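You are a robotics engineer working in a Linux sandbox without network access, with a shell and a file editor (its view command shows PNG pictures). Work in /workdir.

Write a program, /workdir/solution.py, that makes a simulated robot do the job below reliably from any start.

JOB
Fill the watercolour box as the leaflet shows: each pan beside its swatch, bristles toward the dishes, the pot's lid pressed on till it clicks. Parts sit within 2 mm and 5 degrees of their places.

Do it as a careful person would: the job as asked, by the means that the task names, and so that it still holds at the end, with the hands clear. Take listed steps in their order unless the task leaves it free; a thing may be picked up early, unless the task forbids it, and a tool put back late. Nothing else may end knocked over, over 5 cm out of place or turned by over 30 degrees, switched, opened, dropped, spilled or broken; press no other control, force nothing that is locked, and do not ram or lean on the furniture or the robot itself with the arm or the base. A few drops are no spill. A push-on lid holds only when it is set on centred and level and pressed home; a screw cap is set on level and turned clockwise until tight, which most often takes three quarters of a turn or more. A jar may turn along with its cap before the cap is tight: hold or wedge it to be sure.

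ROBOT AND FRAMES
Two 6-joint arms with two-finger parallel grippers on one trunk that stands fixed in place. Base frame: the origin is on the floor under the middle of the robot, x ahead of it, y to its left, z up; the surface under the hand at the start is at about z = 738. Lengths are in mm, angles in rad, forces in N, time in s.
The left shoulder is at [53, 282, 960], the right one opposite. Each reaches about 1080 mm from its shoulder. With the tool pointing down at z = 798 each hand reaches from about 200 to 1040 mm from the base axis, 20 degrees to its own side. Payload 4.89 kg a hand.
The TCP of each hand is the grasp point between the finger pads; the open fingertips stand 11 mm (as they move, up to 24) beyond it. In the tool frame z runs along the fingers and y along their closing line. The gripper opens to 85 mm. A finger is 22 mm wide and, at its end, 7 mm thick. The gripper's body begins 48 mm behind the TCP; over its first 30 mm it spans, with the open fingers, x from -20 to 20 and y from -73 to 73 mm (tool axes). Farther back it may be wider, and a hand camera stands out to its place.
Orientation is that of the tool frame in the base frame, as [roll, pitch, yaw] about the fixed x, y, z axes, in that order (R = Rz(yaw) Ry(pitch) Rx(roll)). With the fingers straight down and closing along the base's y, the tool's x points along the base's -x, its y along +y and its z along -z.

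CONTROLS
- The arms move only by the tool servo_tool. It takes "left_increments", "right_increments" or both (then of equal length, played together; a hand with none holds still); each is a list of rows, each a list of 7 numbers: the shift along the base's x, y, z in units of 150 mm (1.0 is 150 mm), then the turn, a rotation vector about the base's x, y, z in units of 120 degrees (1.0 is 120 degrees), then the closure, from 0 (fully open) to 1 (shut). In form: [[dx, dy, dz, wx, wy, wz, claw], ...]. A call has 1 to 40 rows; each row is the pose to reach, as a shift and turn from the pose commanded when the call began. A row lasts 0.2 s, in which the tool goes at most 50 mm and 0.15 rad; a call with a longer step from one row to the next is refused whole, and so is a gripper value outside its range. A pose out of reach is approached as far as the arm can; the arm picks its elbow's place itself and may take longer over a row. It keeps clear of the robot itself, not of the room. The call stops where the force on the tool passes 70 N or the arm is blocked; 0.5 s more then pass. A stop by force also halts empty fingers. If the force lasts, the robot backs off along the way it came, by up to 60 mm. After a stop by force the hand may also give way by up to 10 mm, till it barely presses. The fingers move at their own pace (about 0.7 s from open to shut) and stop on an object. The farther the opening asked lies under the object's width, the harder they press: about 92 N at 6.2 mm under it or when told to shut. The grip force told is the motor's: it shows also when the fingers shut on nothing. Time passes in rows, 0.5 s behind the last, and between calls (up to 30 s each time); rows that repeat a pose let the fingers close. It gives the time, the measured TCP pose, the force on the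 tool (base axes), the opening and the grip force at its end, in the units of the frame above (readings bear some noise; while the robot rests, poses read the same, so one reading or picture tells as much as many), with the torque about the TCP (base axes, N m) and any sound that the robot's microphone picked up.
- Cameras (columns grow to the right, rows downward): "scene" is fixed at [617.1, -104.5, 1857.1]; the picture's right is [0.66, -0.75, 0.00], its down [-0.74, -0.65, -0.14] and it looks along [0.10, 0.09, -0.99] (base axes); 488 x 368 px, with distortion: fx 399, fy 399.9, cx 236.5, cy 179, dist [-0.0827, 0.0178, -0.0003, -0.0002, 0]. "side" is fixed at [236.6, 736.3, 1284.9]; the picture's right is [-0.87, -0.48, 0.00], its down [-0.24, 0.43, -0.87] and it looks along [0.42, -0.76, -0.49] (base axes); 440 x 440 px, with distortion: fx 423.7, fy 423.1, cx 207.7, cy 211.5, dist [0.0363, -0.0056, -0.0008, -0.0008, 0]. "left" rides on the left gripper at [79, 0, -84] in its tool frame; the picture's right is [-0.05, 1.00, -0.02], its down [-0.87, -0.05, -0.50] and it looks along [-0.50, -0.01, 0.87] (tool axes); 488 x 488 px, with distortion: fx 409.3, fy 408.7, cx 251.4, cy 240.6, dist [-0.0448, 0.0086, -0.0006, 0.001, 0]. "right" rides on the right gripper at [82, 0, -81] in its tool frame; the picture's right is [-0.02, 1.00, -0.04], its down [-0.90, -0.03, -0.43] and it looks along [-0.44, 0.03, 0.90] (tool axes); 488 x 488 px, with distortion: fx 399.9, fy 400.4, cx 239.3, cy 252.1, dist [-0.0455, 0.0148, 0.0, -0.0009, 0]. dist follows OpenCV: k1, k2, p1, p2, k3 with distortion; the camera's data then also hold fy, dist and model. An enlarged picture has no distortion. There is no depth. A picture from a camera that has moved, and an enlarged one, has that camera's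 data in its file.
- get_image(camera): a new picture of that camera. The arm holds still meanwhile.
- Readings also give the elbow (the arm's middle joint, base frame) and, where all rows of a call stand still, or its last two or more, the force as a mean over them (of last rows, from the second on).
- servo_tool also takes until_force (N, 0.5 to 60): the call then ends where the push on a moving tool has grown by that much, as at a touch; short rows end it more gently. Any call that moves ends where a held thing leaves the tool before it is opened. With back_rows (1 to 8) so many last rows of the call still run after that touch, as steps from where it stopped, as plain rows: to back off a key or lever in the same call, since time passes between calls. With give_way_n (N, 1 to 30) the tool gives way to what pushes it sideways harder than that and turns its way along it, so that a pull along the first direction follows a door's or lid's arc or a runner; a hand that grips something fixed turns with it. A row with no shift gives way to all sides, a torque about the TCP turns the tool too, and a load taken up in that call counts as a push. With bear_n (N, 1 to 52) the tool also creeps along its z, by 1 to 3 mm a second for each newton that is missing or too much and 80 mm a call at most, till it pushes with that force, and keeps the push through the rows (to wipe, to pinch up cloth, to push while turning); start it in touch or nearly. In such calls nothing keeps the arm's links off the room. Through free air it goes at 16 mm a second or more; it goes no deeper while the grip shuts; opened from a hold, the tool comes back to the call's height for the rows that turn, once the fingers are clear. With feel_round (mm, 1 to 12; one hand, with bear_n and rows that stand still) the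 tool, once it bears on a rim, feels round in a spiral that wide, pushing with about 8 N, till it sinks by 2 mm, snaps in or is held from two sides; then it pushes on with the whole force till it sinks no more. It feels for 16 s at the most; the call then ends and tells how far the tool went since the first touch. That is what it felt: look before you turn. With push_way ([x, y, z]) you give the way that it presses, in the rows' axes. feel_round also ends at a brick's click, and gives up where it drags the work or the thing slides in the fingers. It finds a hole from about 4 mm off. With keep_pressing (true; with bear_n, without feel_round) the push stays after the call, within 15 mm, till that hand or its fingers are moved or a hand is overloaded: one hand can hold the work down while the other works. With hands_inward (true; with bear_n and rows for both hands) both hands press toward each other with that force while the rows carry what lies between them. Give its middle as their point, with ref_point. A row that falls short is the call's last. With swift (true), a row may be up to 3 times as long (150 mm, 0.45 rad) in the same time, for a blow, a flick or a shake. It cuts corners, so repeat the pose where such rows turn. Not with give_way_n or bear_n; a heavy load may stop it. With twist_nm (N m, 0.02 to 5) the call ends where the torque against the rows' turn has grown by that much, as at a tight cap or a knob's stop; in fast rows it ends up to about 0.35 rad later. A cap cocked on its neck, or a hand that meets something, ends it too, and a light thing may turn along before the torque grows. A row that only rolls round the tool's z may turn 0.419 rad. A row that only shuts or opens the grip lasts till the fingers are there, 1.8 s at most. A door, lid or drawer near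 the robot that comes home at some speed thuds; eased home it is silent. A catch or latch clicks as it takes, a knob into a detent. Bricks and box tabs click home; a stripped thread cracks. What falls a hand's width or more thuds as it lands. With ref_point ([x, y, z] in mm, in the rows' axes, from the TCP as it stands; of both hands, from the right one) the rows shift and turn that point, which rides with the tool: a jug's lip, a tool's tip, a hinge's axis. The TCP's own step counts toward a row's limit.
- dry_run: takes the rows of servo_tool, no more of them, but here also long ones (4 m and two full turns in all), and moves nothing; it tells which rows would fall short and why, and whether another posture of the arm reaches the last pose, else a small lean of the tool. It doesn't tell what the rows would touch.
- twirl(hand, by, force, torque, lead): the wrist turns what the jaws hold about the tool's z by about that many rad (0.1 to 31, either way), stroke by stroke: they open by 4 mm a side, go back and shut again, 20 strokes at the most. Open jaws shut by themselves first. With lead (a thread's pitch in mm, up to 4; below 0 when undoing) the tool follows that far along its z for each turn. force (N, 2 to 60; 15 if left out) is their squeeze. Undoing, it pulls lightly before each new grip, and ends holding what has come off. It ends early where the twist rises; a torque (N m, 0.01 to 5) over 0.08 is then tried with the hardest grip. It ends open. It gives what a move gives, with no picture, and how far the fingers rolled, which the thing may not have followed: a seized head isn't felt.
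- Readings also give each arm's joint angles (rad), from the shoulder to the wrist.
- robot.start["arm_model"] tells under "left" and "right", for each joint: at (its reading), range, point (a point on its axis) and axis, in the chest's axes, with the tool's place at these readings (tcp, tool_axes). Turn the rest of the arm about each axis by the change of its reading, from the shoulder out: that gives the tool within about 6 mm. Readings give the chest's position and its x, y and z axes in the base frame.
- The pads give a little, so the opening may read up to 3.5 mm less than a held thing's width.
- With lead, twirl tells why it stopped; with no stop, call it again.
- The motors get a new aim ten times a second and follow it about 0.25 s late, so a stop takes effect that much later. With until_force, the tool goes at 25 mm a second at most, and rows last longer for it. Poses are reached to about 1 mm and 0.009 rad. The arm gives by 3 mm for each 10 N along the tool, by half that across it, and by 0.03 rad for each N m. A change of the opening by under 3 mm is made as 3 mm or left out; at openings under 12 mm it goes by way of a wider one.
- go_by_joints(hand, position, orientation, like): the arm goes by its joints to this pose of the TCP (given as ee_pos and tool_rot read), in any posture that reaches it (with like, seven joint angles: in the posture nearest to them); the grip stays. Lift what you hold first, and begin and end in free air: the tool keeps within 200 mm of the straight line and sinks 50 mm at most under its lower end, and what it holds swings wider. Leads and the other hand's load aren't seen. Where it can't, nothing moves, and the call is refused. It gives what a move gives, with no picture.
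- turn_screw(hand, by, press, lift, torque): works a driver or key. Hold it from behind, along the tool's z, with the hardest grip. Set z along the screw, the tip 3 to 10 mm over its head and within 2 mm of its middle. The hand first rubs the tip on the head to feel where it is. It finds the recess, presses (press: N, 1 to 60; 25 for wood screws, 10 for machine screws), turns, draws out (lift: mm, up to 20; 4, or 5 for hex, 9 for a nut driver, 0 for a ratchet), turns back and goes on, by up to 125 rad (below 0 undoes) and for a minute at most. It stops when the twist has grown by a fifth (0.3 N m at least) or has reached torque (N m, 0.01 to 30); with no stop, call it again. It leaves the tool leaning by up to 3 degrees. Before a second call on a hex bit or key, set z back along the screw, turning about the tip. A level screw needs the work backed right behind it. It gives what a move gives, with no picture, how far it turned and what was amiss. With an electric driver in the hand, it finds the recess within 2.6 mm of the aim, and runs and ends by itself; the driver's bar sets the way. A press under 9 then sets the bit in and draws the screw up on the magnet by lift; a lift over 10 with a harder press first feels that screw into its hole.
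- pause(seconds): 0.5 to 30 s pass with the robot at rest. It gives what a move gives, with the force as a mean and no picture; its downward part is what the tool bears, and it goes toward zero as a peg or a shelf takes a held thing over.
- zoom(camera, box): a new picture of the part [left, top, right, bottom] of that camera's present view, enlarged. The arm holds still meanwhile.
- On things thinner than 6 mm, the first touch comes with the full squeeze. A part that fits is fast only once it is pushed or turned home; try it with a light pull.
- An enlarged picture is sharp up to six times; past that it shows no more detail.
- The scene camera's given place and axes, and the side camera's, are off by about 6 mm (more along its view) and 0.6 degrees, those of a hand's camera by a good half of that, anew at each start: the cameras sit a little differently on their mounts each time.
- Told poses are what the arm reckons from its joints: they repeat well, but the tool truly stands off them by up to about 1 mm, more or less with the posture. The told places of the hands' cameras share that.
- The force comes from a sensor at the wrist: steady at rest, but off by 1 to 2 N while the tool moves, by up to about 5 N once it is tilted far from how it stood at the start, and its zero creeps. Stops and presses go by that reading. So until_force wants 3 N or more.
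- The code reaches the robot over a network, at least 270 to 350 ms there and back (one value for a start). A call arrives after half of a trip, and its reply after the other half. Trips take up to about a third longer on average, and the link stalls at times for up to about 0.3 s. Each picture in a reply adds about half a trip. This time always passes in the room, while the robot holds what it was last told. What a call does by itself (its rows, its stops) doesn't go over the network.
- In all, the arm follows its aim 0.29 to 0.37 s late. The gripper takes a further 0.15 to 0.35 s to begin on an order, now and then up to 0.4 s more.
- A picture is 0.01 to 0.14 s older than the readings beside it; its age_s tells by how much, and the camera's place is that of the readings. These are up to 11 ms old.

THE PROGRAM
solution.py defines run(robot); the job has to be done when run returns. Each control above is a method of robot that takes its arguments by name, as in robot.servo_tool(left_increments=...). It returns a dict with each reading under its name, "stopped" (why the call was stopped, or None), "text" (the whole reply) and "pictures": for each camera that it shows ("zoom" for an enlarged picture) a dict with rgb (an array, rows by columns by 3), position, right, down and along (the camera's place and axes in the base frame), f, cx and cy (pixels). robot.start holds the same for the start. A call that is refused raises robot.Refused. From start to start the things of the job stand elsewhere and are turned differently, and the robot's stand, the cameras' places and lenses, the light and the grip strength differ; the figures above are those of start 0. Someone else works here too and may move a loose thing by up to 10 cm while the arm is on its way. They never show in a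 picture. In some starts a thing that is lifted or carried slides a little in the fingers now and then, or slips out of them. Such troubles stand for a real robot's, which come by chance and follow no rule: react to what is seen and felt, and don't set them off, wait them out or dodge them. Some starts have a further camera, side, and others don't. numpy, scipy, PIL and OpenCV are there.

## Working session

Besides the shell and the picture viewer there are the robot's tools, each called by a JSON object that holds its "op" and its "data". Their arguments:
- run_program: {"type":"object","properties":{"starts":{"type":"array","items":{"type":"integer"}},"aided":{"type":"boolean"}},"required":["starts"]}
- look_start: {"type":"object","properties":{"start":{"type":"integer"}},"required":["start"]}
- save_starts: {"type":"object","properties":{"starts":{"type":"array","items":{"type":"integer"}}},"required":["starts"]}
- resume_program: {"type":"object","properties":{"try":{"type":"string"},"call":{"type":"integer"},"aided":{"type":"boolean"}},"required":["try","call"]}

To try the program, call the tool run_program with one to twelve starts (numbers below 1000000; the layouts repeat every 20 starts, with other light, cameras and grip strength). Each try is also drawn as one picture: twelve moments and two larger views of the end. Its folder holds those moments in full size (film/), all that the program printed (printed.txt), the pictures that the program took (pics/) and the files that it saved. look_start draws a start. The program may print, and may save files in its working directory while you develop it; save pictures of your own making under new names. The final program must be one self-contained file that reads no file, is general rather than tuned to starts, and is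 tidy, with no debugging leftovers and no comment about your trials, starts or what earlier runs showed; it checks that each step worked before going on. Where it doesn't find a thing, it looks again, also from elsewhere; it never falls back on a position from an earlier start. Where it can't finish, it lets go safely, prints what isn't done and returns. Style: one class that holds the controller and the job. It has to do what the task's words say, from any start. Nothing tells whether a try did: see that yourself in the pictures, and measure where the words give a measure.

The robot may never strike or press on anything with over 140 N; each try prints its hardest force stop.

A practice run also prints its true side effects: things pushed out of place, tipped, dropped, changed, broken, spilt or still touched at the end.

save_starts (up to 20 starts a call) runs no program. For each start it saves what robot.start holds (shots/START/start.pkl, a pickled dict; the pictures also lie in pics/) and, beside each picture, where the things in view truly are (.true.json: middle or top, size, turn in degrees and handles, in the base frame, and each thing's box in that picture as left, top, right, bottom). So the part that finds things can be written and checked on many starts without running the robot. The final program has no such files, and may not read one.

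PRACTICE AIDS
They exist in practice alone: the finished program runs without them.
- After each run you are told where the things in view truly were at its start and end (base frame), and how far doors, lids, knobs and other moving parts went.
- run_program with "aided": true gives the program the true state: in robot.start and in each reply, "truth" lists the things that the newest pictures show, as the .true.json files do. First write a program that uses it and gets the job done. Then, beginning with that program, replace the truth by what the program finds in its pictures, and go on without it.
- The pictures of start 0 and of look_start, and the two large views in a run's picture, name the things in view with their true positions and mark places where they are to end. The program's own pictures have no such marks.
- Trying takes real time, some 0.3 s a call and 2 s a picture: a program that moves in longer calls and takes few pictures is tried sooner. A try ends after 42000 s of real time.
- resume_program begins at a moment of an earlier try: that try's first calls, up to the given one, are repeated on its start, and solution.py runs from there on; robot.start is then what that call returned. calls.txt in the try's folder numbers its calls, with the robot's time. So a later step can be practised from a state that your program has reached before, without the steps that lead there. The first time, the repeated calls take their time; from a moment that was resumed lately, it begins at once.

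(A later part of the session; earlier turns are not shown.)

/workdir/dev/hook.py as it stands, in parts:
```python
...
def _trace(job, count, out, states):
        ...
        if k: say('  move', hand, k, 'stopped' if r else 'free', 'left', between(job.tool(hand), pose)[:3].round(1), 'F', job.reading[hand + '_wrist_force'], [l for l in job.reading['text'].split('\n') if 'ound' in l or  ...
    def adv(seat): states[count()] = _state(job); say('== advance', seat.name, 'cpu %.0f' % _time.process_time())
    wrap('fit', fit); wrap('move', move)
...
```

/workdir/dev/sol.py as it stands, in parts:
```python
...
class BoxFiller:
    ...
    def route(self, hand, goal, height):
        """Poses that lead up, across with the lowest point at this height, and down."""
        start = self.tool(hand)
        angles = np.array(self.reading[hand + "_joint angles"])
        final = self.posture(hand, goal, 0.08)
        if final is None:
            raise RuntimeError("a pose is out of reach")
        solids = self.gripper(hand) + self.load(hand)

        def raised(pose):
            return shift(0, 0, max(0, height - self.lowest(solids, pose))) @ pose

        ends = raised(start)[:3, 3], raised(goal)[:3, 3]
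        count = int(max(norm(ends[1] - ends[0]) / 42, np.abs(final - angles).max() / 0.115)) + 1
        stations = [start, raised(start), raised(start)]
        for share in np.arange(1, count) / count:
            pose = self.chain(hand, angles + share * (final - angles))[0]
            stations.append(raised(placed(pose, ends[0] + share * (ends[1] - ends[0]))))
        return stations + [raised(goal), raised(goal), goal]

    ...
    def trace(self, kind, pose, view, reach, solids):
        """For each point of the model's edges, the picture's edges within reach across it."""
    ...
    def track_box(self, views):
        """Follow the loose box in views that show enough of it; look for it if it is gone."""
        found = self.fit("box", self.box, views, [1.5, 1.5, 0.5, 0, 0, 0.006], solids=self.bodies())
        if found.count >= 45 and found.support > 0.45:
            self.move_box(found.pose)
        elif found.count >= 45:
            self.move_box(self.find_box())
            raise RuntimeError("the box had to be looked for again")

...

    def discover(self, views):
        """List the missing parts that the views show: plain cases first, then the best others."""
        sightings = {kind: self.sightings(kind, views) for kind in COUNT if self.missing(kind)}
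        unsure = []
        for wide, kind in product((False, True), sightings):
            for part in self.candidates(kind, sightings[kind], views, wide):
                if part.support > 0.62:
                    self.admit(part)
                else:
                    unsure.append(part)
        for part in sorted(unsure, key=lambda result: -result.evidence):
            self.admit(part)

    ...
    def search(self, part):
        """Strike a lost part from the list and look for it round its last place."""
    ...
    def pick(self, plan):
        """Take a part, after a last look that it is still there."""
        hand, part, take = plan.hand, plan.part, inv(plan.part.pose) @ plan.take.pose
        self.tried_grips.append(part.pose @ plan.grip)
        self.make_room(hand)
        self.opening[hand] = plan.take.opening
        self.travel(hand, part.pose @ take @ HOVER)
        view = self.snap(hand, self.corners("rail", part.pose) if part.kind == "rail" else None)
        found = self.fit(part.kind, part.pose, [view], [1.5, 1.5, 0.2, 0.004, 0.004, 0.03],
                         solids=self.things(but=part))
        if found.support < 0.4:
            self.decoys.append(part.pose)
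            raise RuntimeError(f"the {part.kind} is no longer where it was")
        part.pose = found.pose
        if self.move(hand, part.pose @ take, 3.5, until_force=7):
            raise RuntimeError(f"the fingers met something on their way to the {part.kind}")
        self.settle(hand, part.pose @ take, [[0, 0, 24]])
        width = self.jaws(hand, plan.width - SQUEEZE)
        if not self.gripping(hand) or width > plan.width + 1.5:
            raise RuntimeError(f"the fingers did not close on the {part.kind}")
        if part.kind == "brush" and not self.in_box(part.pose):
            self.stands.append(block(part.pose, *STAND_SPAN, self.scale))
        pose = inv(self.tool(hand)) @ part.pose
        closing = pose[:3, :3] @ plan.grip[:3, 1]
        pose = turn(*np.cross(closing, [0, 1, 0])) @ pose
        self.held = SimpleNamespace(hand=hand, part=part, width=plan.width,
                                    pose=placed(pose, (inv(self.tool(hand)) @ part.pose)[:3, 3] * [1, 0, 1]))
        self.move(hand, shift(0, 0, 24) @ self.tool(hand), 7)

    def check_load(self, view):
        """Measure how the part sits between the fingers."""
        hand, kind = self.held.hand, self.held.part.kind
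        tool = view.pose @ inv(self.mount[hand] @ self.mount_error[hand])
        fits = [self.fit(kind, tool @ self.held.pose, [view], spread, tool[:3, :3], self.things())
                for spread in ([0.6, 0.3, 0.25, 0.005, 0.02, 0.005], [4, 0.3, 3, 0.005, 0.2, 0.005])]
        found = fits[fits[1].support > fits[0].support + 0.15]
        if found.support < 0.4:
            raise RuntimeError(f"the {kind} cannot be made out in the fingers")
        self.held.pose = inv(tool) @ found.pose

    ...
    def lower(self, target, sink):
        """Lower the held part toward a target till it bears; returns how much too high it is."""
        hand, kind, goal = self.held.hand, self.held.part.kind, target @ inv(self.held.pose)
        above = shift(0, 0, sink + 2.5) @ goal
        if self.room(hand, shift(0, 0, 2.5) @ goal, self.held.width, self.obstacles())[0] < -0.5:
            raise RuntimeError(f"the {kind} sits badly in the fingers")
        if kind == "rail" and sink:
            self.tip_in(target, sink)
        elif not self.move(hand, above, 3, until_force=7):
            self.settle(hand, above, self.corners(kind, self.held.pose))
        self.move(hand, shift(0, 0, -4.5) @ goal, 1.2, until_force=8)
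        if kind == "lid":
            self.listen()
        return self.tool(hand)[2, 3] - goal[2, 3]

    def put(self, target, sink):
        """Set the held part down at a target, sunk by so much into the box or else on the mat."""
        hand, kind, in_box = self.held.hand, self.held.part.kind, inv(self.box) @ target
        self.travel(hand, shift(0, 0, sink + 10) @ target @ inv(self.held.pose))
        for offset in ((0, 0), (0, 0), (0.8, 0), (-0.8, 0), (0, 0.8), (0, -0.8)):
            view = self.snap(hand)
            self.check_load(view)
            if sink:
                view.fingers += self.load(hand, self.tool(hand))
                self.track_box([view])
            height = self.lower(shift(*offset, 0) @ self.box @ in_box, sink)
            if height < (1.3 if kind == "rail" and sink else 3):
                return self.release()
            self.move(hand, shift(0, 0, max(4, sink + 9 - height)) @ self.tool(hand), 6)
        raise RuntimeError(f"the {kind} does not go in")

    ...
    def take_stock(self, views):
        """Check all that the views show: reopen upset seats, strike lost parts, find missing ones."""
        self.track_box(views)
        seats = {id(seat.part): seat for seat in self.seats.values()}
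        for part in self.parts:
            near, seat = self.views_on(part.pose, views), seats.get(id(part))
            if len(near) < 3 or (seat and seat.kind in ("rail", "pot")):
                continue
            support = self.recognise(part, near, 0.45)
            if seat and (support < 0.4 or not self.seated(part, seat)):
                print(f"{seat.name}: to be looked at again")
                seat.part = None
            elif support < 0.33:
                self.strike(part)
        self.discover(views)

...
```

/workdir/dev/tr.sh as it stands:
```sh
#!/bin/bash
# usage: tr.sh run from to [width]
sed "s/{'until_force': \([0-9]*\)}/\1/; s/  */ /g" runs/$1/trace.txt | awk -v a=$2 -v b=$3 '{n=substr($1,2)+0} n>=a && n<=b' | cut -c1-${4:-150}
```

{"op": "run_program", "data": {"starts": [1,2,3,4,9,14,16,34], "aided": true}}

```text
start 1: the program ran to its end; ended at 1313 s after 647 calls; force stops 0; side effects: none; picture: runs/016_start1/film.png
truly, at the start (base frame, mm): pan rail middle [952.0, 240.0, 753.0], turned -110.0 degrees; pan rail middle [838.0, 187.0, 753.0], turned 77.0 degrees; blue paint pan middle [801.0, -310.0, 754.0], turned 134.0 degrees; red paint pan middle [656.0, -227.0, 754.0], turned -39.0 degrees; black paint pan middle [718.0, -423.0, 754.0], turned -48.0 degrees; beige paint pan middle [709.0, -522.0, 744.0], turned 105.0 degrees; yellow paint pan middle [680.0, -317.0, 754.0], turned 118.0 degrees; teal paint pan middle [654.0, -385.0, 754.0], turned -16.0 degrees; pink paint pan middle [852.0, -418.0, 754.0], turned -83.0 degrees; brown paint pan middle [740.0, -455.0, 754.0], turned 42.0 degrees; green paint pan middle [754.0, -270.0, 754.0], turned 149.0 degrees; grey paint pan middle [741.0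, -336.0, 754.0], turned 89.0 degrees; orange paint pan middle [819.0, -471.0, 754.0], turned -16.0 degrees; purple paint pan middle [801.0, -364.0, 754.0], turned 19.0 degrees; paint dish middle [881.0, -318.0, 756.0], turned -8.0 degrees; paint dish middle [916.0, -418.0, 756.0], turned -175.0 degrees
truly, at the end (base frame, mm): pan rail middle [746.0, -60.0, 766.0], turned 88.0 degrees; pan rail middle [837.0, -64.0, 766.0], turned -92.0 degrees; blue paint pan middle [802.0, -310.0, 754.0], turned 134.0 degrees; red paint pan middle [658.0, -227.0, 754.0], turned -40.0 degrees; black paint pan middle [718.0, -423.0, 754.0], turned -48.0 degrees; beige paint pan middle [709.0, -522.0, 744.0], turned 105.0 degrees; yellow paint pan middle [681.0, -316.0, 754.0], turned 117.0 degrees; teal paint pan middle [655.0, -385.0, 754.0], turned -17.0 degrees; pink paint pan middle [853.0, -419.0, 754.0], turned -83.0 degrees; brown paint pan middle [741.0, -455.0, 754.0], turned 42.0 degrees; green paint pan middle [756.0, -270.0, 754.0], turned 149.0 degrees; grey paint pan middle [742.0, -336.0, 754.0], turned 89.0 degrees; orange paint pan middle [819.0, -471.0, 754.0], turned -16.0 degrees; purple paint pan middle [802.0, -364.0, 754.0], turned 19.0 degrees; paint dish middle [882.0, -318.0, 756.0], turned -8.0 degrees; paint dish middle [916.0, -419.0, 756.0], turned -175.0 degrees
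#647 t=1312 PRINT Not done: near brush, far pan 4, far pan 1, far pan 2, far pan 3, far pa cpu 235 calls 647 t 1312.5

start 2: the program ran to its end; ended at 2475 s after 1241 calls; force stops 0; side effects: none; picture: runs/016_start2/film.png
truly, at the start (base frame, mm): pan rail middle [760.0, 328.0, 755.0], turned 87.0 degrees; pan rail middle [678.0, 328.0, 755.0], turned 92.0 degrees; blue paint pan middle [456.0, -105.0, 751.0], turned 103.0 degrees; red paint pan middle [484.0, -273.0, 756.0], turned 159.0 degrees; black paint pan middle [578.0, -157.0, 756.0], turned -7.0 degrees; beige paint pan middle [438.0, -320.0, 748.0], turned 84.0 degrees; yellow paint pan middle [673.0, -220.0, 756.0], turned -122.0 degrees; teal paint pan middle [553.0, -260.0, 756.0], turned 86.0 degrees; pink paint pan middle [592.0, -291.0, 756.0], turned 119.0 degrees; brown paint pan middle [629.0, -337.0, 756.0], turned -1.0 degrees; green paint pan middle [633.0, -170.0, 756.0], turned -92.0 degrees; grey paint pan middle [593.0, -215.0, 756.0], turned -13.0 degrees; orange paint pan middle [660.0, -267.0, 756.0], turned 111.0 degrees; purple paint pan middle [481.0, -201.0, 756.0], turned -16.0 degrees; paint dish middle [751.0, -151.0, 758.0], turned 31.0 degrees; paint dish middle [746.0, -229.0, 758.0], turned -104.0 degrees
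truly, at the end (base frame, mm): pan rail middle [588.0, 73.0, 768.0], turned -92.0 degrees; pan rail middle [681.0, 70.0, 768.0], turned 88.0 degrees; blue paint pan middle [681.0, 83.0, 776.0], turned -92.0 degrees; red paint pan middle [588.0, 87.0, 776.0], turned -92.0 degrees; black paint pan middle [679.0, 1.0, 776.0], turned 88.0 degrees; beige paint pan middle [585.0, 3.0, 776.0], turned -92.0 degrees; yellow paint pan middle [590.0, 143.0, 776.0], turned -92.0 degrees; teal paint pan middle [682.0, 112.0, 776.0], turned -92.0 degrees; pink paint pan middle [587.0, 59.0, 776.0], turned 88.0 degrees; brown paint pan middle [681.0, 56.0, 776.0], turned 89.0 degrees; green paint pan middle [683.0, 139.0, 776.0], turned -91.0 degrees; grey paint pan middle [680.0, 28.0, 776.0], turned 88.0 degrees; orange paint pan middle [589.0, 115.0, 776.0], turned -92.0 degrees; purple paint pan middle [586.0, 31.0, 776.0], turned 88.0 degrees; paint dish middle [630.0, -70.0, 769.0], turned 31.0 degrees; paint dish middle [578.0, -67.0, 769.0], turned -75.0 degrees
#1241 t=2475 PRINT Not done: near pan 5, near pan 6 cpu 243 calls 1241 t 2474.9

start 3: the program ran to its end; ended at 1108 s after 531 calls; force stops 0; side effects: none; picture: runs/016_start3/film.png
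truly, at the start (base frame, mm): pan rail middle [793.0, 374.0, 763.0], turned 104.0 degrees; pan rail middle [691.0, 371.0, 763.0], turned 111.0 degrees; blue paint pan middle [545.0, -178.0, 754.0], turned -97.0 degrees; red paint pan middle [558.0, -247.0, 754.0], turned 163.0 degrees; black paint pan middle [560.0, -370.0, 754.0], turned -151.0 degrees; beige paint pan middle [772.0, -267.0, 764.0], turned 13.0 degrees; yellow paint pan middle [748.0, -228.0, 764.0], turned -48.0 degrees; teal paint pan middle [616.0, -394.0, 764.0], turned -30.0 degrees; pink paint pan middle [707.0, -262.0, 764.0], turned 112.0 degrees; brown paint pan middle [753.0, -314.0, 764.0], turned 70.0 degrees; green paint pan middle [702.0, -313.0, 764.0], turned -56.0 degrees; grey paint pan middle [673.0, -227.0, 764.0], turned -116.0 degrees; orange paint pan middle [715.0, -376.0, 764.0], turned 135.0 degrees; purple paint pan middle [734.0, -434.0, 756.0], turned 73.0 degrees; paint dish middle [850.0, -201.0, 766.0], turned 172.0 degrees; paint dish middle [855.0, -289.0, 766.0], turned -175.0 degrees
truly, at the end (base frame, mm): pan rail middle [753.0, 24.0, 776.0], turned 96.0 degrees; pan rail middle [661.0, 14.0, 776.0], turned 96.0 degrees; blue paint pan middle [545.0, -178.0, 754.0], turned -97.0 degrees; red paint pan middle [558.0, -247.0, 754.0], turned 163.0 degrees; black paint pan middle [560.0, -370.0, 754.0], turned -151.0 degrees; beige paint pan middle [772.0, -267.0, 764.0], turned 13.0 degrees; yellow paint pan middle [748.0, -228.0, 764.0], turned -48.0 degrees; teal paint pan middle [616.0, -394.0, 764.0], turned -30.0 degrees; pink paint pan middle [707.0, -262.0, 764.0], turned 112.0 degrees; brown paint pan middle [753.0, -314.0, 764.0], turned 70.0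 degrees; green paint pan middle [702.0, -313.0, 764.0], turned -56.0 degrees; grey paint pan middle [673.0, -227.0, 764.0], turned -116.0 degrees; orange paint pan middle [715.0, -376.0, 764.0], turned 135.0 degrees; purple paint pan middle [734.0, -434.0, 756.0], turned 73.0 degrees; paint dish middle [850.0, -201.0, 766.0], turned 172.0 degrees; paint dish middle [855.0, -289.0, 766.0], turned -175.0 degrees
#531 t=1108 PRINT Not done: near brush, far pan 4, far pan 1, far pan 2, far pan 3, far pa cpu 166 calls 531 t 1107.5

start 4: the program ran to its end; ended at 2795 s after 1380 calls; force stops 0; side effects: none; picture: runs/016_start4/film.png
truly, at the start (base frame, mm): pan rail middle [803.0, 438.0, 761.0], turned -42.0 degrees; pan rail middle [671.0, 446.0, 762.0], turned -55.0 degrees; blue paint pan middle [649.0, -145.0, 763.0], turned -27.0 degrees; red paint pan middle [498.0, -137.0, 758.0], turned 126.0 degrees; black paint pan middle [627.0, -264.0, 763.0], turned -132.0 degrees; beige paint pan middle [493.0, -250.0, 753.0], turned 61.0 degrees; yellow paint pan middle [685.0, -197.0, 763.0], turned -97.0 degrees; teal paint pan middle [587.0, -131.0, 763.0], turned 52.0 degrees; pink paint pan middle [610.0, -176.0, 763.0], turned 139.0 degrees; brown paint pan middle [632.0, -78.0, 763.0], turned 17.0 degrees; green paint pan middle [684.0, -51.0, 763.0], turned -31.0 degrees; grey paint pan middle [528.0, -43.0, 763.0], turned -98.0 degrees; orange paint pan middle [698.0, -135.0, 763.0], turned 103.0 degrees; purple paint pan middle [690.0, -258.0, 763.0], turned 58.0 degrees; paint dish middle [754.0, -117.0, 765.0], turned 176.0 degrees; paint dish middle [766.0, -189.0, 765.0], turned 100.0 degrees
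truly, at the end (base frame, mm): pan rail middle [595.0, 148.0, 775.0], turned -83.0 degrees; pan rail middle [688.0, 158.0, 775.0], turned -83.0 degrees; blue paint pan middle [686.0, 172.0, 783.0], turned -83.0 degrees; red paint pan middle [594.0, 162.0, 783.0], turned -83.0 degrees; black paint pan middle [696.0, 90.0, 783.0], turned -83.0 degrees; beige paint pan middle [604.0, 80.0, 783.0], turned 97.0 degrees; yellow paint pan middle [586.0, 217.0, 783.0], turned -83.0 degrees; teal paint pan middle [683.0, 200.0, 783.0], turned 96.0 degrees; pink paint pan middle [597.0, 135.0, 783.0], turned 97.0 degrees; brown paint pan middle [690.0, 145.0, 783.0], turned -83.0 degrees; green paint pan middle [680.0, 227.0, 783.0], turned 97.0 degrees; grey paint pan middle [693.0, 116.0, 783.0], turned -83.0 degrees; orange paint pan middle [590.0, 190.0, 783.0], turned 97.0 degrees; purple paint pan middle [600.0, 107.0, 783.0], turned 97.0 degrees; paint dish middle [658.0, 12.0, 776.0], turned 168.0 degrees; paint dish middle [605.0, 7.0, 776.0], turned 118.0 degrees
#1380 t=2795 PRINT The box is filled. cpu 203 calls 1380 t 2794.9

start 9: the program ran to its end; ended at 2617 s after 1261 calls; force stops 0; side effects: none; picture: runs/016_start9/film.png
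truly, at the start (base frame, mm): pan rail middle [846.0, 195.0, 763.0], turned -44.0 degrees; pan rail middle [721.0, 213.0, 763.0], turned 84.0 degrees; blue paint pan middle [454.0, -206.0, 754.0], turned 170.0 degrees; red paint pan middle [426.0, -337.0, 754.0], turned -161.0 degrees; black paint pan middle [465.0, -370.0, 754.0], turned 161.0 degrees; beige paint pan middle [603.0, -366.0, 764.0], turned -166.0 degrees; yellow paint pan middle [584.0, -243.0, 764.0], turned -117.0 degrees; teal paint pan middle [668.0, -437.0, 764.0], turned -138.0 degrees; pink paint pan middle [684.0, -262.0, 764.0], turned -46.0 degrees; brown paint pan middle [609.0, -305.0, 764.0], turned 175.0 degrees; green paint pan middle [680.0, -322.0, 764.0], turned -161.0 degrees; grey paint pan middle [574.0, -441.0, 764.0], turned 21.0 degrees; orange paint pan middle [654.0, -390.0, 764.0], turned -19.0 degrees; purple paint pan middle [528.0, -400.0, 764.0], turned 129.0 degrees; paint dish middle [732.0, -307.0, 766.0], turned -106.0 degrees; paint dish middle [743.0, -409.0, 766.0], turned 132.0 degrees
truly, at the end (base frame, mm): pan rail middle [622.0, -33.0, 776.0], turned -95.0 degrees; pan rail middle [714.0, -41.0, 776.0], turned -95.0 degrees; blue paint pan middle [715.0, -27.0, 783.0], turned -95.0 degrees; red paint pan middle [623.0, -20.0, 783.0], turned -94.0 degrees; black paint pan middle [708.0, -109.0, 783.0], turned -95.0 degrees; beige paint pan middle [617.0, -101.0, 783.0], turned -95.0 degrees; yellow paint pan middle [628.0, 35.0, 783.0], turned -95.0 degrees; teal paint pan middle [718.0, 0.0, 783.0], turned -95.0 degrees; pink paint pan middle [621.0, -47.0, 783.0], turned -95.0 degrees; brown paint pan middle [713.0, -54.0, 783.0], turned 85.0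 degrees; green paint pan middle [719.0, 27.0, 783.0], turned -95.0 degrees; grey paint pan middle [711.0, -82.0, 783.0], turned 84.0 degrees; orange paint pan middle [625.0, 8.0, 783.0], turned 86.0 degrees; purple paint pan middle [619.0, -74.0, 783.0], turned -95.0 degrees; paint dish middle [656.0, -175.0, 777.0], turned -95.0 degrees; paint dish middle [604.0, -171.0, 777.0], turned 142.0 degrees
#1261 t=2616 PRINT The box is filled. cpu 412 calls 1261 t 2616.3

start 14: the program ran to its end; ended at 2727 s after 1307 calls; force stops 0; side effects: none; picture: runs/016_start14/film.png
truly, at the start (base frame, mm): pan rail middle [870.0, 221.0, 754.0], turned 89.0 degrees; pan rail middle [799.0, 220.0, 754.0], turned 87.0 degrees; blue paint pan middle [630.0, -236.0, 745.0], turned 163.0 degrees; red paint pan middle [650.0, -344.0, 750.0], turned -59.0 degrees; black paint pan middle [830.0, -280.0, 754.0], turned -100.0 degrees; beige paint pan middle [611.0, -426.0, 745.0], turned 78.0 degrees; yellow paint pan middle [802.0, -359.0, 754.0], turned 15.0 degrees; teal paint pan middle [757.0, -303.0, 754.0], turned -91.0 degrees; pink paint pan middle [740.0, -253.0, 754.0], turned 146.0 degrees; brown paint pan middle [774.0, -458.0, 747.0], turned -60.0 degrees; green paint pan middle [845.0, -224.0, 754.0], turned 121.0 degrees; grey paint pan middle [850.0, -347.0, 754.0], turned -50.0 degrees; orange paint pan middle [687.0, -375.0, 754.0], turned 69.0 degrees; purple paint pan middle [843.0, -452.0, 745.0], turned 27.0 degrees; paint dish middle [914.0, -245.0, 756.0], turned 147.0 degrees; paint dish middle [921.0, -350.0, 756.0], turned -17.0 degrees
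truly, at the end (base frame, mm): pan rail middle [748.0, -28.0, 766.0], turned 94.0 degrees; pan rail middle [836.0, -22.0, 766.0], turned -86.0 degrees; blue paint pan middle [835.0, -9.0, 773.0], turned -86.0 degrees; red paint pan middle [747.0, -15.0, 773.0], turned 94.0 degrees; black paint pan middle [840.0, -87.0, 773.0], turned -86.0 degrees; beige paint pan middle [752.0, -93.0, 773.0], turned -86.0 degrees; yellow paint pan middle [743.0, 38.0, 773.0], turned 94.0 degrees; teal paint pan middle [833.0, 17.0, 773.0], turned 94.0 degrees; pink paint pan middle [749.0, -41.0, 773.0], turned 94.0 degrees; brown paint pan middle [837.0, -35.0, 773.0], turned 94.0 degrees; green paint pan middle [832.0, 43.0, 773.0], turned 94.0 degrees; grey paint pan middle [839.0, -61.0, 773.0], turned 94.0 degrees; orange paint pan middle [746.0, 12.0, 773.0], turned 94.0 degrees; purple paint pan middle [750.0, -67.0, 773.0], turned 94.0 degrees; paint dish middle [800.0, -158.0, 767.0], turned 150.0 degrees; paint dish middle [750.0, -160.0, 767.0], turned -37.0 degrees
#1307 t=2726 PRINT Not done: near pan 1 cpu 366 calls 1307 t 2726.4

start 16: the program ran to its end; ended at 1936 s after 931 calls; force stops 0; side effects: none; picture: runs/016_start16/film.png
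truly, at the start (base frame, mm): pan rail middle [970.0, 356.0, 757.0], turned -110.0 degrees; pan rail middle [843.0, 324.0, 760.0], turned 70.0 degrees; blue paint pan middle [582.0, -114.0, 752.0], turned -23.0 degrees; red paint pan middle [605.0, -198.0, 752.0], turned 18.0 degrees; black paint pan middle [680.0, -236.0, 761.0], turned 87.0 degrees; beige paint pan middle [610.0, -274.0, 752.0], turned -169.0 degrees; yellow paint pan middle [792.0, -258.0, 761.0], turned -22.0 degrees; teal paint pan middle [762.0, -202.0, 761.0], turned -130.0 degrees; pink paint pan middle [816.0, -202.0, 761.0], turned -151.0 degrees; brown paint pan middle [775.0, -305.0, 761.0], turned 100.0 degrees; green paint pan middle [832.0, -302.0, 761.0], turned 27.0 degrees; grey paint pan middle [806.0, -134.0, 761.0], turned -102.0 degrees; orange paint pan middle [750.0, -151.0, 761.0], turned -81.0 degrees; purple paint pan middle [738.0, -257.0, 761.0], turned 121.0 degrees; paint dish middle [898.0, -156.0, 763.0], turned 29.0 degrees; paint dish middle [880.0, -223.0, 763.0], turned 132.0 degrees
truly, at the end (base frame, mm): pan rail middle [747.0, 81.0, 773.0], turned 89.0 degrees; pan rail middle [835.0, 79.0, 773.0], turned -92.0 degrees; blue paint pan middle [836.0, 92.0, 780.0], turned -92.0 degrees; red paint pan middle [747.0, 95.0, 780.0], turned 89.0 degrees; black paint pan middle [833.0, 13.0, 780.0], turned 89.0 degrees; beige paint pan middle [745.0, 16.0, 780.0], turned -91.0 degrees; yellow paint pan middle [748.0, 147.0, 780.0], turned -91.0 degrees; teal paint pan middle [836.0, 118.0, 780.0], turned -92.0 degrees; pink paint pan middle [746.0, 68.0, 780.0], turned -91.0 degrees; brown paint pan middle [834.0, 66.0, 780.0], turned 88.0 degrees; green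 paint pan middle [837.0, 144.0, 780.0], turned 88.0 degrees; grey paint pan middle [834.0, 39.0, 780.0], turned -91.0 degrees; orange paint pan middle [748.0, 121.0, 780.0], turned 89.0 degrees; purple paint pan middle [746.0, 42.0, 780.0], turned -91.0 degrees; paint dish middle [787.0, -52.0, 773.0], turned 40.0 degrees; paint dish middle [738.0, -51.0, 773.0], turned 144.0 degrees
#931 t=1936 PRINT The box is filled. cpu 230 calls 931 t 1936.2

start 34: the program ran to its end; ended at 818 s after 402 calls; force stops 0; side effects: none; picture: runs/016_start34/film.png
truly, at the start (base frame, mm): pan rail middle [870.0, 221.0, 754.0], turned 89.0 degrees; pan rail middle [799.0, 220.0, 754.0], turned 87.0 degrees; blue paint pan middle [630.0, -236.0, 745.0], turned 163.0 degrees; red paint pan middle [650.0, -343.0, 750.0], turned -59.0 degrees; black paint pan middle [830.0, -280.0, 754.0], turned -100.0 degrees; beige paint pan middle [611.0, -426.0, 745.0], turned 78.0 degrees; yellow paint pan middle [802.0, -359.0, 754.0], turned 15.0 degrees; teal paint pan middle [757.0, -303.0, 754.0], turned -91.0 degrees; pink paint pan middle [740.0, -253.0, 754.0], turned 146.0 degrees; brown paint pan middle [770.0, -456.0, 747.0], turned -133.0 degrees; green paint pan middle [845.0, -224.0, 754.0], turned 121.0 degrees; grey paint pan middle [850.0, -347.0, 754.0], turned -50.0 degrees; orange paint pan middle [687.0, -375.0, 754.0], turned 69.0 degrees; purple paint pan middle [830.0, -455.0, 747.0], turned 60.0 degrees; paint dish middle [914.0, -245.0, 756.0], turned 147.0 degrees; paint dish middle [921.0, -350.0, 756.0], turned -17.0 degrees
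truly, at the end (base frame, mm): pan rail middle [745.0, -30.0, 766.0], turned -86.0 degrees; pan rail middle [834.0, -24.0, 766.0], turned -86.0 degrees; blue paint pan middle [630.0, -236.0, 745.0], turned 163.0 degrees; red paint pan middle [650.0, -343.0, 750.0], turned -59.0 degrees; black paint pan middle [830.0, -280.0, 754.0], turned -100.0 degrees; beige paint pan middle [611.0, -426.0, 745.0], turned 78.0 degrees; yellow paint pan middle [802.0, -359.0, 754.0], turned 15.0 degrees; teal paint pan middle [757.0, -304.0, 754.0], turned -91.0 degrees; pink paint pan middle [740.0, -253.0, 754.0], turned 146.0 degrees; brown paint pan middle [770.0, -456.0, 747.0], turned -133.0 degrees; green paint pan middle [845.0, -224.0, 754.0], turned 121.0 degrees; grey paint pan middle [850.0, -347.0, 754.0], turned -50.0 degrees; orange paint pan middle [687.0, -375.0, 754.0], turned 69.0 degrees; purple paint pan middle [830.0, -455.0, 747.0], turned 60.0 degrees; paint dish middle [914.0, -245.0, 756.0], turned 147.0 degrees; paint dish middle [921.0, -350.0, 756.0], turned -17.0 degrees
#402 t=818 PRINT Not done: far brush, near brush, far pan 4, far pan 1, far pan 2, far pan cpu 104 calls 402 t 817.5
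```

```bash
cd /workdir && cat > dev/sm.py <<'E'
"""one-line summary of a trace: sm.py run [from [to]]"""
import sys,re
a=int(sys.argv[2]) if len(sys.argv)>2 else 0; b=int(sys.argv[3]) if len(sys.argv)>3 else 1e9
seat=None; out=[]
AB={'slipped':'slip','no longer':'MOVED','met something':'MET','did not close':'NOCLOSE','made out':'UNSEEN','sits badly':'BADSIT','does not go':'NOTIN','no way':'NOWAY','out of reach':'REACH','looked for':'BOX'}
for l in open(f'/workdir/runs/{sys.argv[1]}/trace.txt'):
    if l[0]!='#': continue
    c=int(l.split()[0][1:])
    if not a<=c<=b: continue
    if '== advance' in l:
        s=l.split('advance ')[1].split(' cpu')[0]
        if s!=seat: seat=s; out.append([''.join(w[0] for w in s.split()) if ' ' in s else s,c,''])
    elif not out: continue
    elif ' DROP ' in l: out[-1][2]+='D'
    elif ' inspect True' in l: out[-1][2]+='i'
    elif ' inspect False' in l: out[-1][2]+='X'
    elif re.search(r' pick (left|right)',l): out[-1][2]+='P'
    elif 'FAIL' in l: out[-1][2]+='('+next((v for k,v in AB.items() if k in l),l.split('FAIL')[1][:50].strip())+')'
    elif ' discover ' in l: out[-1][2]+='s' if 'missing {}' in l else 'S'
    elif 'looked at again' in l: out[-1][2]+='?'
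print(sys.argv[1],' '.join(f'{n}#{c}:'+t.replace('D(slip)','D') for n,c,t in out if t not in('iPi',)))
E
for n in 1 2 3 4 9 14 16 34; do python dev/sm.py 016_start$n; done
```

```text
016_start1 fr#119:iPDsiPi nr#169:iPDSsiPi fb#296:iPDsiPi nb#345:iP(MET)iP(MET)iP(MET)iP(MET)iP(MET)iP(NOCLOSE)iP(NOCLOSE)iP(MET)iP(NOCLOSE)iP(MET)iP(MET)iPDS(BOX)s
016_start2 fr#129:iPDsiPi nr#179:iPDsiPi fb#228:iPDsiPi fp2#344:iPDsiPiPiPi fp3#414:iPD?s fp5#481:iiiPDsiPi np3#615:iPD??s fp4#637:iiPi fp6#660:i np5#683:iPDsiPiPiPi np6#755:iPiPi md#790:iPD?s fp6#811:i md#815:i nd#819:iPDsiPi pot#859:iPD????s fp2#883:iPiPiiPi fp6#973:i lid#1054:iPD?s lid#1099:X????s fb#1113:iiii fp5#1131:i fp6#1135:i np5#1139:i lid#1143:iPiPiPi?s np6#1208:i?si??s
016_start3 fr#119:iPD(BOX)iP(slip)SiP(BOX)iP(advance the box was not found)iP(slip)siPi nr#273:iPDsiPi fb#323:iPDsiPi nb#376:iPDsiP(MET)iP(MET)iP(MET)iP(MET)iP(MET)iP(MET)iP(MET)iP(MET)iP(MET)iP(MET)iP(MET)iP(MET)iP(MET)
016_start4 fr#129:iPDsiPi nr#178:iP(MOVED)XsiP(slip)siPDsiP(slip)siPi fb#298:iPDsiPi nb#348:iPDSsiPi fp4#475:iPDsiPi fp1#517:iPDsiP(NOCLOSE)iP(NOCLOSE)iP(NOCLOSE)iP(NOCLOSE)iP(NOCLOSE)iP(NOCLOSE)iP(NOCLOSE)iP(NOCLOSE)iPiPiPi fp2#673:iPDsiPiPiPiPi fp5#788:iPDsiPiPi np1#886:iPDsiPi np3#946:iPDsiPiPiPi md#1056:iPDsiPi nd#1096:iPDsi pot#1122:iPDsiPiP(BADSIT)iPi lid#1199:iPDS?s nb#1297:iPiPi lid#1339:iPiis
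016_start9 nr#148:iPDsiPi fb#199:iPDsiPi nb#247:iPDsiPi fp4#295:iPDsiPi fp1#339:iPDsiPiPi fp5#437:iPDsiPi np2#537:XsiPDsiPi np3#591:iPDSSSsiP(NOCLOSE)iP(slip)?S np3#903:siPiPiPi np5#1031:iPDsiPi np6#1072:iPDsiPi md#1112:iPDsiPi nd#1152:iPDsi lid#1198:iPDsiPiis
016_start14 nr#145:iPDsiPi fb#196:iPDsiPi nb#244:iPDsiP(MOVED)iP(NOCLOSE)iP(slip)?s fb#309:iPXsiPi fp4#392:iiiPiPi fp2#453:iPDSS?s fp6#715:iPDsiPi np4#756:iPD?s np2#834:iPDsiP(NOTIN)iiPiPi md#1008:iPD?s fp4#1029:i md#1033:i nd#1037:iPD?s pot#1103:iPDsiPiPiPi lid#1181:iPD???s fp4#1203:iPii fp5#1227:i np6#1231:i lid#1235:iPii?s fp3#1274:i?s fp6#1290:i?s
016_start16 fr#119:iP(MOVED)XsiPi nr#170:iPDSsiPi fb#298:iPDsiPiPi nb#363:iPiPi fp1#426:iPDsiPi fp5#512:iPDsiPiPi np4#593:iPDsiPi np1#633:iPDsiPi np5#714:iPDsiPi md#773:iPD??s fp4#794:ii fp3#803:i md#807:i nd#811:iPDsi pot#837:iPDsiPi lid#879:iP(slip)siPis
016_start34 fr#119:iPDsiPi nr#168:iPDsiP(slip)siPi fb#239:iP(MET)iP(MET)iP(MET)iP(MET)iP(MET)iP(MET)iP(MET)iP(MET)iP(MET)iP(MET)iP(MET)iP(MET)iPDsiP
```

```bash
cd /workdir && f(){ dev/tr.sh $1 $2 $3 160 | grep -E 'inspect True|pick [lr]|fit pick|move|jaws' | sed 's/ t=[0-9]*//; s/ -> \[.*//; s/ None//; s/ \[\]//' ; }; f 016_start34 239 275; echo; f 016_start1 345 362;  f 016_start1 398 412; echo; f 016_start3 400 420
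```

```text
#239 fit track_box box 3 sup 0.75 n 716 moved [-0.5 -1. -0.2 0. 0. 0.2]
#239 fit inspect rail 3 sup 0.87 n 575 moved [ 0.4 0.5 -0.3 0. -0.1 -0.2]
#239 fit inspect rail 3 sup 0.87 n 575 moved [-0. -0. 0. 0. -0. 0.]
#239 fit inspect rail 3 sup 0.89 n 215 moved [ 0.2 -0.1 0.7 0. -0.2 0. ]
#239 fit inspect rail 3 sup 0.75 n 554 moved [-0.1 0. 0.1 0.1 0. 0.1]
#239 fit inspect rail 3 sup 0.75 n 554 moved [-0.1 0. 0.1 0.1 0. 0.1]
#239 fit inspect rail 3 sup 0.74 n 571 moved [-0. -0. 0. -0.1 0. -0.1]
#239 fit inspect rail 3 sup 0.74 n 571 moved [-0. -0. 0. -0.1 0. -0.1]
#239 inspect True rail [745.1 -30.6 764.9 0.1 -0. 3.7]
#245 fit inspect brush 3 sup 0.76 n 408 moved [-0.3 -0.7 0.7 1.5 0.1 0.2]
#245 fit inspect brush 3 sup 0.77 n 408 moved [-0. -0. 0. 0.1 0. 0. ]
#245 fit inspect brush 3 sup 0.64 n 387 moved [ 0.1 0.9 -0.2 0.2 0. 0.2]
#245 inspect True brush [ 725.6 201.2 759.5 1.3 0. -176.2]
#245 pick left brush cost 7.2 w 9.3 open 15.3 [ 726.3 191.7 781.9 -180. -22.7 93.8]
#247 fit pick brush 1 sup 0.84 n 127 moved [ 0.1 -0.1 -0. 0. 0. -0. ]
#248 move left 7 stopped left [-0.1 2.1 -6.8] F [-1.7, 0.4, 0.3]
#255 fit inspect brush 3 sup 0.78 n 408 moved [-0. -0.1 0.1 -0.1 0. -0. ]
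#255 fit inspect brush 3 sup 0.78 n 408 moved [-0. -0. 0. -0. 0. 0.]
#255 fit inspect brush 3 sup 0.65 n 385 moved [ 0.1 0.7 -0.2 0.4 0. 0.2]
#255 inspect True brush [ 725.7 201. 759.6 1.3 0. -176.2]
#255 pick left brush cost 7.3 w 9.3 open 15.3 [726.4 191.5 782. 180. 22.7 -86.2]
#257 fit pick brush 1 sup 0.71 n 136 moved [ 0.2 0.2 0. -0. -0. -0. ]
#258 move left 7 stopped left [-0.5 2.6 -6.7] F [-2.0, -0.4, 1.0]
#265 fit inspect brush 3 sup 0.80 n 408 moved [-0.1 -0.1 -0.2 0.1 0. 0.1]
#265 fit inspect brush 3 sup 0.80 n 408 moved [ 0. 0. -0. -0. 0. 0.]
#265 fit inspect brush 3 sup 0.66 n 388 moved [ 0.1 0.7 -0.3 0.4 0. 0.3]
#265 inspect True brush [ 725.9 201.1 759.4 1.2 0. -176.2]
#265 pick left brush cost 7.4 w 9.3 open 15.3 [726.2 196.4 781. 180. 10.8 -86.2]
#267 fit pick brush 1 sup 0.74 n 136 moved [ 0. 0. -0. -0.1 -0. -0. ]
#268 move left 7 stopped left [-0.3 1.2 -6.8] F [-1.4, 0.4, 1.3]
#275 fit inspect brush 3 sup 0.79 n 408 moved [-0.1 -0. 0.1 0.1 0. 0. ]
#275 fit inspect brush 3 sup 0.78 n 408 moved [ 0. -0. 0. 0. 0. -0.]
#275 fit inspect brush 3 sup 0.65 n 387 moved [ 0.1 0.7 -0.3 0.4 0. 0.3]
#275 inspect True brush [ 725.8 201.1 759.5 1.2 0. -176.2]
#275 pick left brush cost 7.6 w 9.3 open 15.3 [726.1 196.4 781.2 180. -10.8 93.8]

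#345 fit track_box box 3 sup 0.76 n 575 moved [-0.6 0.5 -0. 0. 0. -0. ]
#345 fit inspect brush 3 sup 0.81 n 388 moved [ 0.1 0. 0.6 -0. 0. 0.3]
#345 fit inspect brush 3 sup 0.81 n 388 moved [-0. 0. 0. 0. 0. 0.]
#345 fit inspect brush 3 sup 0.66 n 331 moved [ 0.1 -0.6 -0.1 -0.5 0. -0.2]
#345 inspect True brush [800.1 -61.5 777.4 -0.1 -0. -1.1]
#351 fit inspect brush 3 sup 0.38 n 408 moved [ 2.6 -0.4 -1.4 -0.4 0. 1. ]
#351 fit inspect brush 3 sup 0.38 n 408 moved [ 0.1 -0. -0.1 -0.1 -0. 0.1]
#351 fit inspect brush 3 sup 0.37 n 388 moved [-0.1 1.2 -0.5 -0. -0. -0.4]
#351 fit inspect brush 3 sup 0.38 n 408 moved [ 1.9 0.7 -0.7 0.8 1. -6.9]
#351 fit inspect brush 3 sup 0.38 n 408 moved [ 1.7 0.6 -0.1 -0.5 1.8 -7.4]
#351 fit inspect brush 3 sup 0.36 n 408 moved [ 2.2 0.7 -1.5 2.3 2.4 -6.4]
#351 fit inspect brush 3 sup 0.37 n 408 moved [ 0. 0. -0. -0.1 0. 0. ]
#351 fit inspect brush 3 sup 0.35 n 386 moved [ 0.1 1. -0.2 0.7 -0.1 -0. ]
#353 fit inspect brush 4 sup 0.35 n 544 moved [ 1.4 1.3 1.9 0.6 -0. 1.2]
#353 fit inspect brush 4 sup 0.36 n 544 moved [-0. -0. 0.4 0.3 -0. 0.2]
#353 fit inspect brush 4 sup 0.36 n 524 moved [ 0.6 0.8 -0.5 0.4 -0. 0.5]
#353 fit inspect brush 4 sup 0.37 n 544 moved [ 1.3 0.3 -0.1 -0.8 2.8 -7.2]
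#353 fit inspect brush 4 sup 0.39 n 544 moved [ 1.6 1.6 0.5 4. 0.9 -5.6]
#353 fit inspect brush 4 sup 0.43 n 544 moved [ 1.2 -1.2 0.2 3.7 3.3 -6.2]
#353 fit inspect brush 4 sup 0.81 n 544 moved [ 1.8 -0.6 2.5 2.2 -0.3 -1.8]
#353 fit inspect brush 4 sup 0.62 n 503 moved [ 0.3 0.6 -0.3 0.5 -0.1 0.3]
#353 inspect True brush [750.4 182.5 761.3 -4.5 0. 168.4]
#353 pick left brush cost 1.7 w 9.7 open 18.7 [ 743.6 148.9 778.3 -180. 4.5 -101.6]
#355 fit pick brush 1 sup 0.80 n 97 moved [-0.1 -0.3 0. -0. 0. -0.2]
#356 move left 7 stopped left [-0.3 0.4 -6.2] F [0.1, 0.2, 1.1]
#403 fit inspect brush 3 sup 0.82 n 408 moved [ 0.6 0.2 -0. -0.1 0. -0.2]
#403 fit inspect brush 3 sup 0.82 n 408 moved [ 0. 0. -0. -0. 0. -0.]
#403 fit inspect brush 3 sup 0.63 n 373 moved [ 0.3 0.6 -0.3 0.4 -0.1 0.3]
#403 inspect True brush [750.4 182.6 761.4 -4.6 -0. 168.5]
#403 pick left brush cost 4.2 w 9.7 open 18.7 [ 742.5 143.9 779.7 -180. 16.6 -101.5]
#405 fit pick brush 1 sup 0.79 n 94 moved [-0.6 -0.3 0. 0. -0. 0.2]
#406 move left 7 free left [0.4 0.2 0.1] F [0.4, 1.4, 0.7]
#407 jaws left 4.7 -> 14.4 45.0 F [-4.3, 2.0, 1.2]
#408 jaws left 19.4 -> 19.6 0.0 F [0.8, 1.2, 0.5]

#405 fit inspect brush 3 sup 0.89 n 408 moved [ 0.6 -3.1 -2.8 -0. -0. -0.2]
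#405 fit inspect brush 3 sup 0.89 n 408 moved [ 0. -0. -0. -0. -0. 0.]
#405 fit inspect brush 3 sup 0.75 n 344 moved [ 0.3 0. -0.1 0.1 -0.7 0. ]
#405 inspect True brush [694.8 133.2 760.6 -0.1 0. 93.9]
#405 pick left brush cost 8.2 w 9.8 open 13.8 [ 664. 131.9 782.9 -178.2 -6.2 -176.4]
#407 fit pick brush 1 sup 0.77 n 130 moved [ 0.3 0.4 -0.1 -0. 0.1 0. ]
#408 move left 7 stopped left [-1. -0. -9.1] F [0.0, 1.3, 0.2]
#415 fit inspect brush 3 sup 0.89 n 408 moved [-0.4 -0.3 0.3 0. -0. -0. ]
#415 fit inspect brush 3 sup 0.89 n 408 moved [-0. 0. 0. 0. -0. -0.]
#415 fit inspect brush 3 sup 0.75 n 346 moved [ 0.5 0. -0.1 0. -0.7 0.1]
#415 inspect True brush [694.7 133.2 760.9 -0.1 0. 93.9]
#415 pick left brush cost 9.1 w 9.8 open 13.8 [ 656.2 130.6 784.1 180. 12.1 -176.1]
#417 fit pick brush 1 sup 0.80 n 136 moved [-0. 0.4 0. 0. -0. 0. ]
#418 move left 7 stopped left [ 1.5 0.3 -8.8] F [-0.2, 1.8, 0.4]
```

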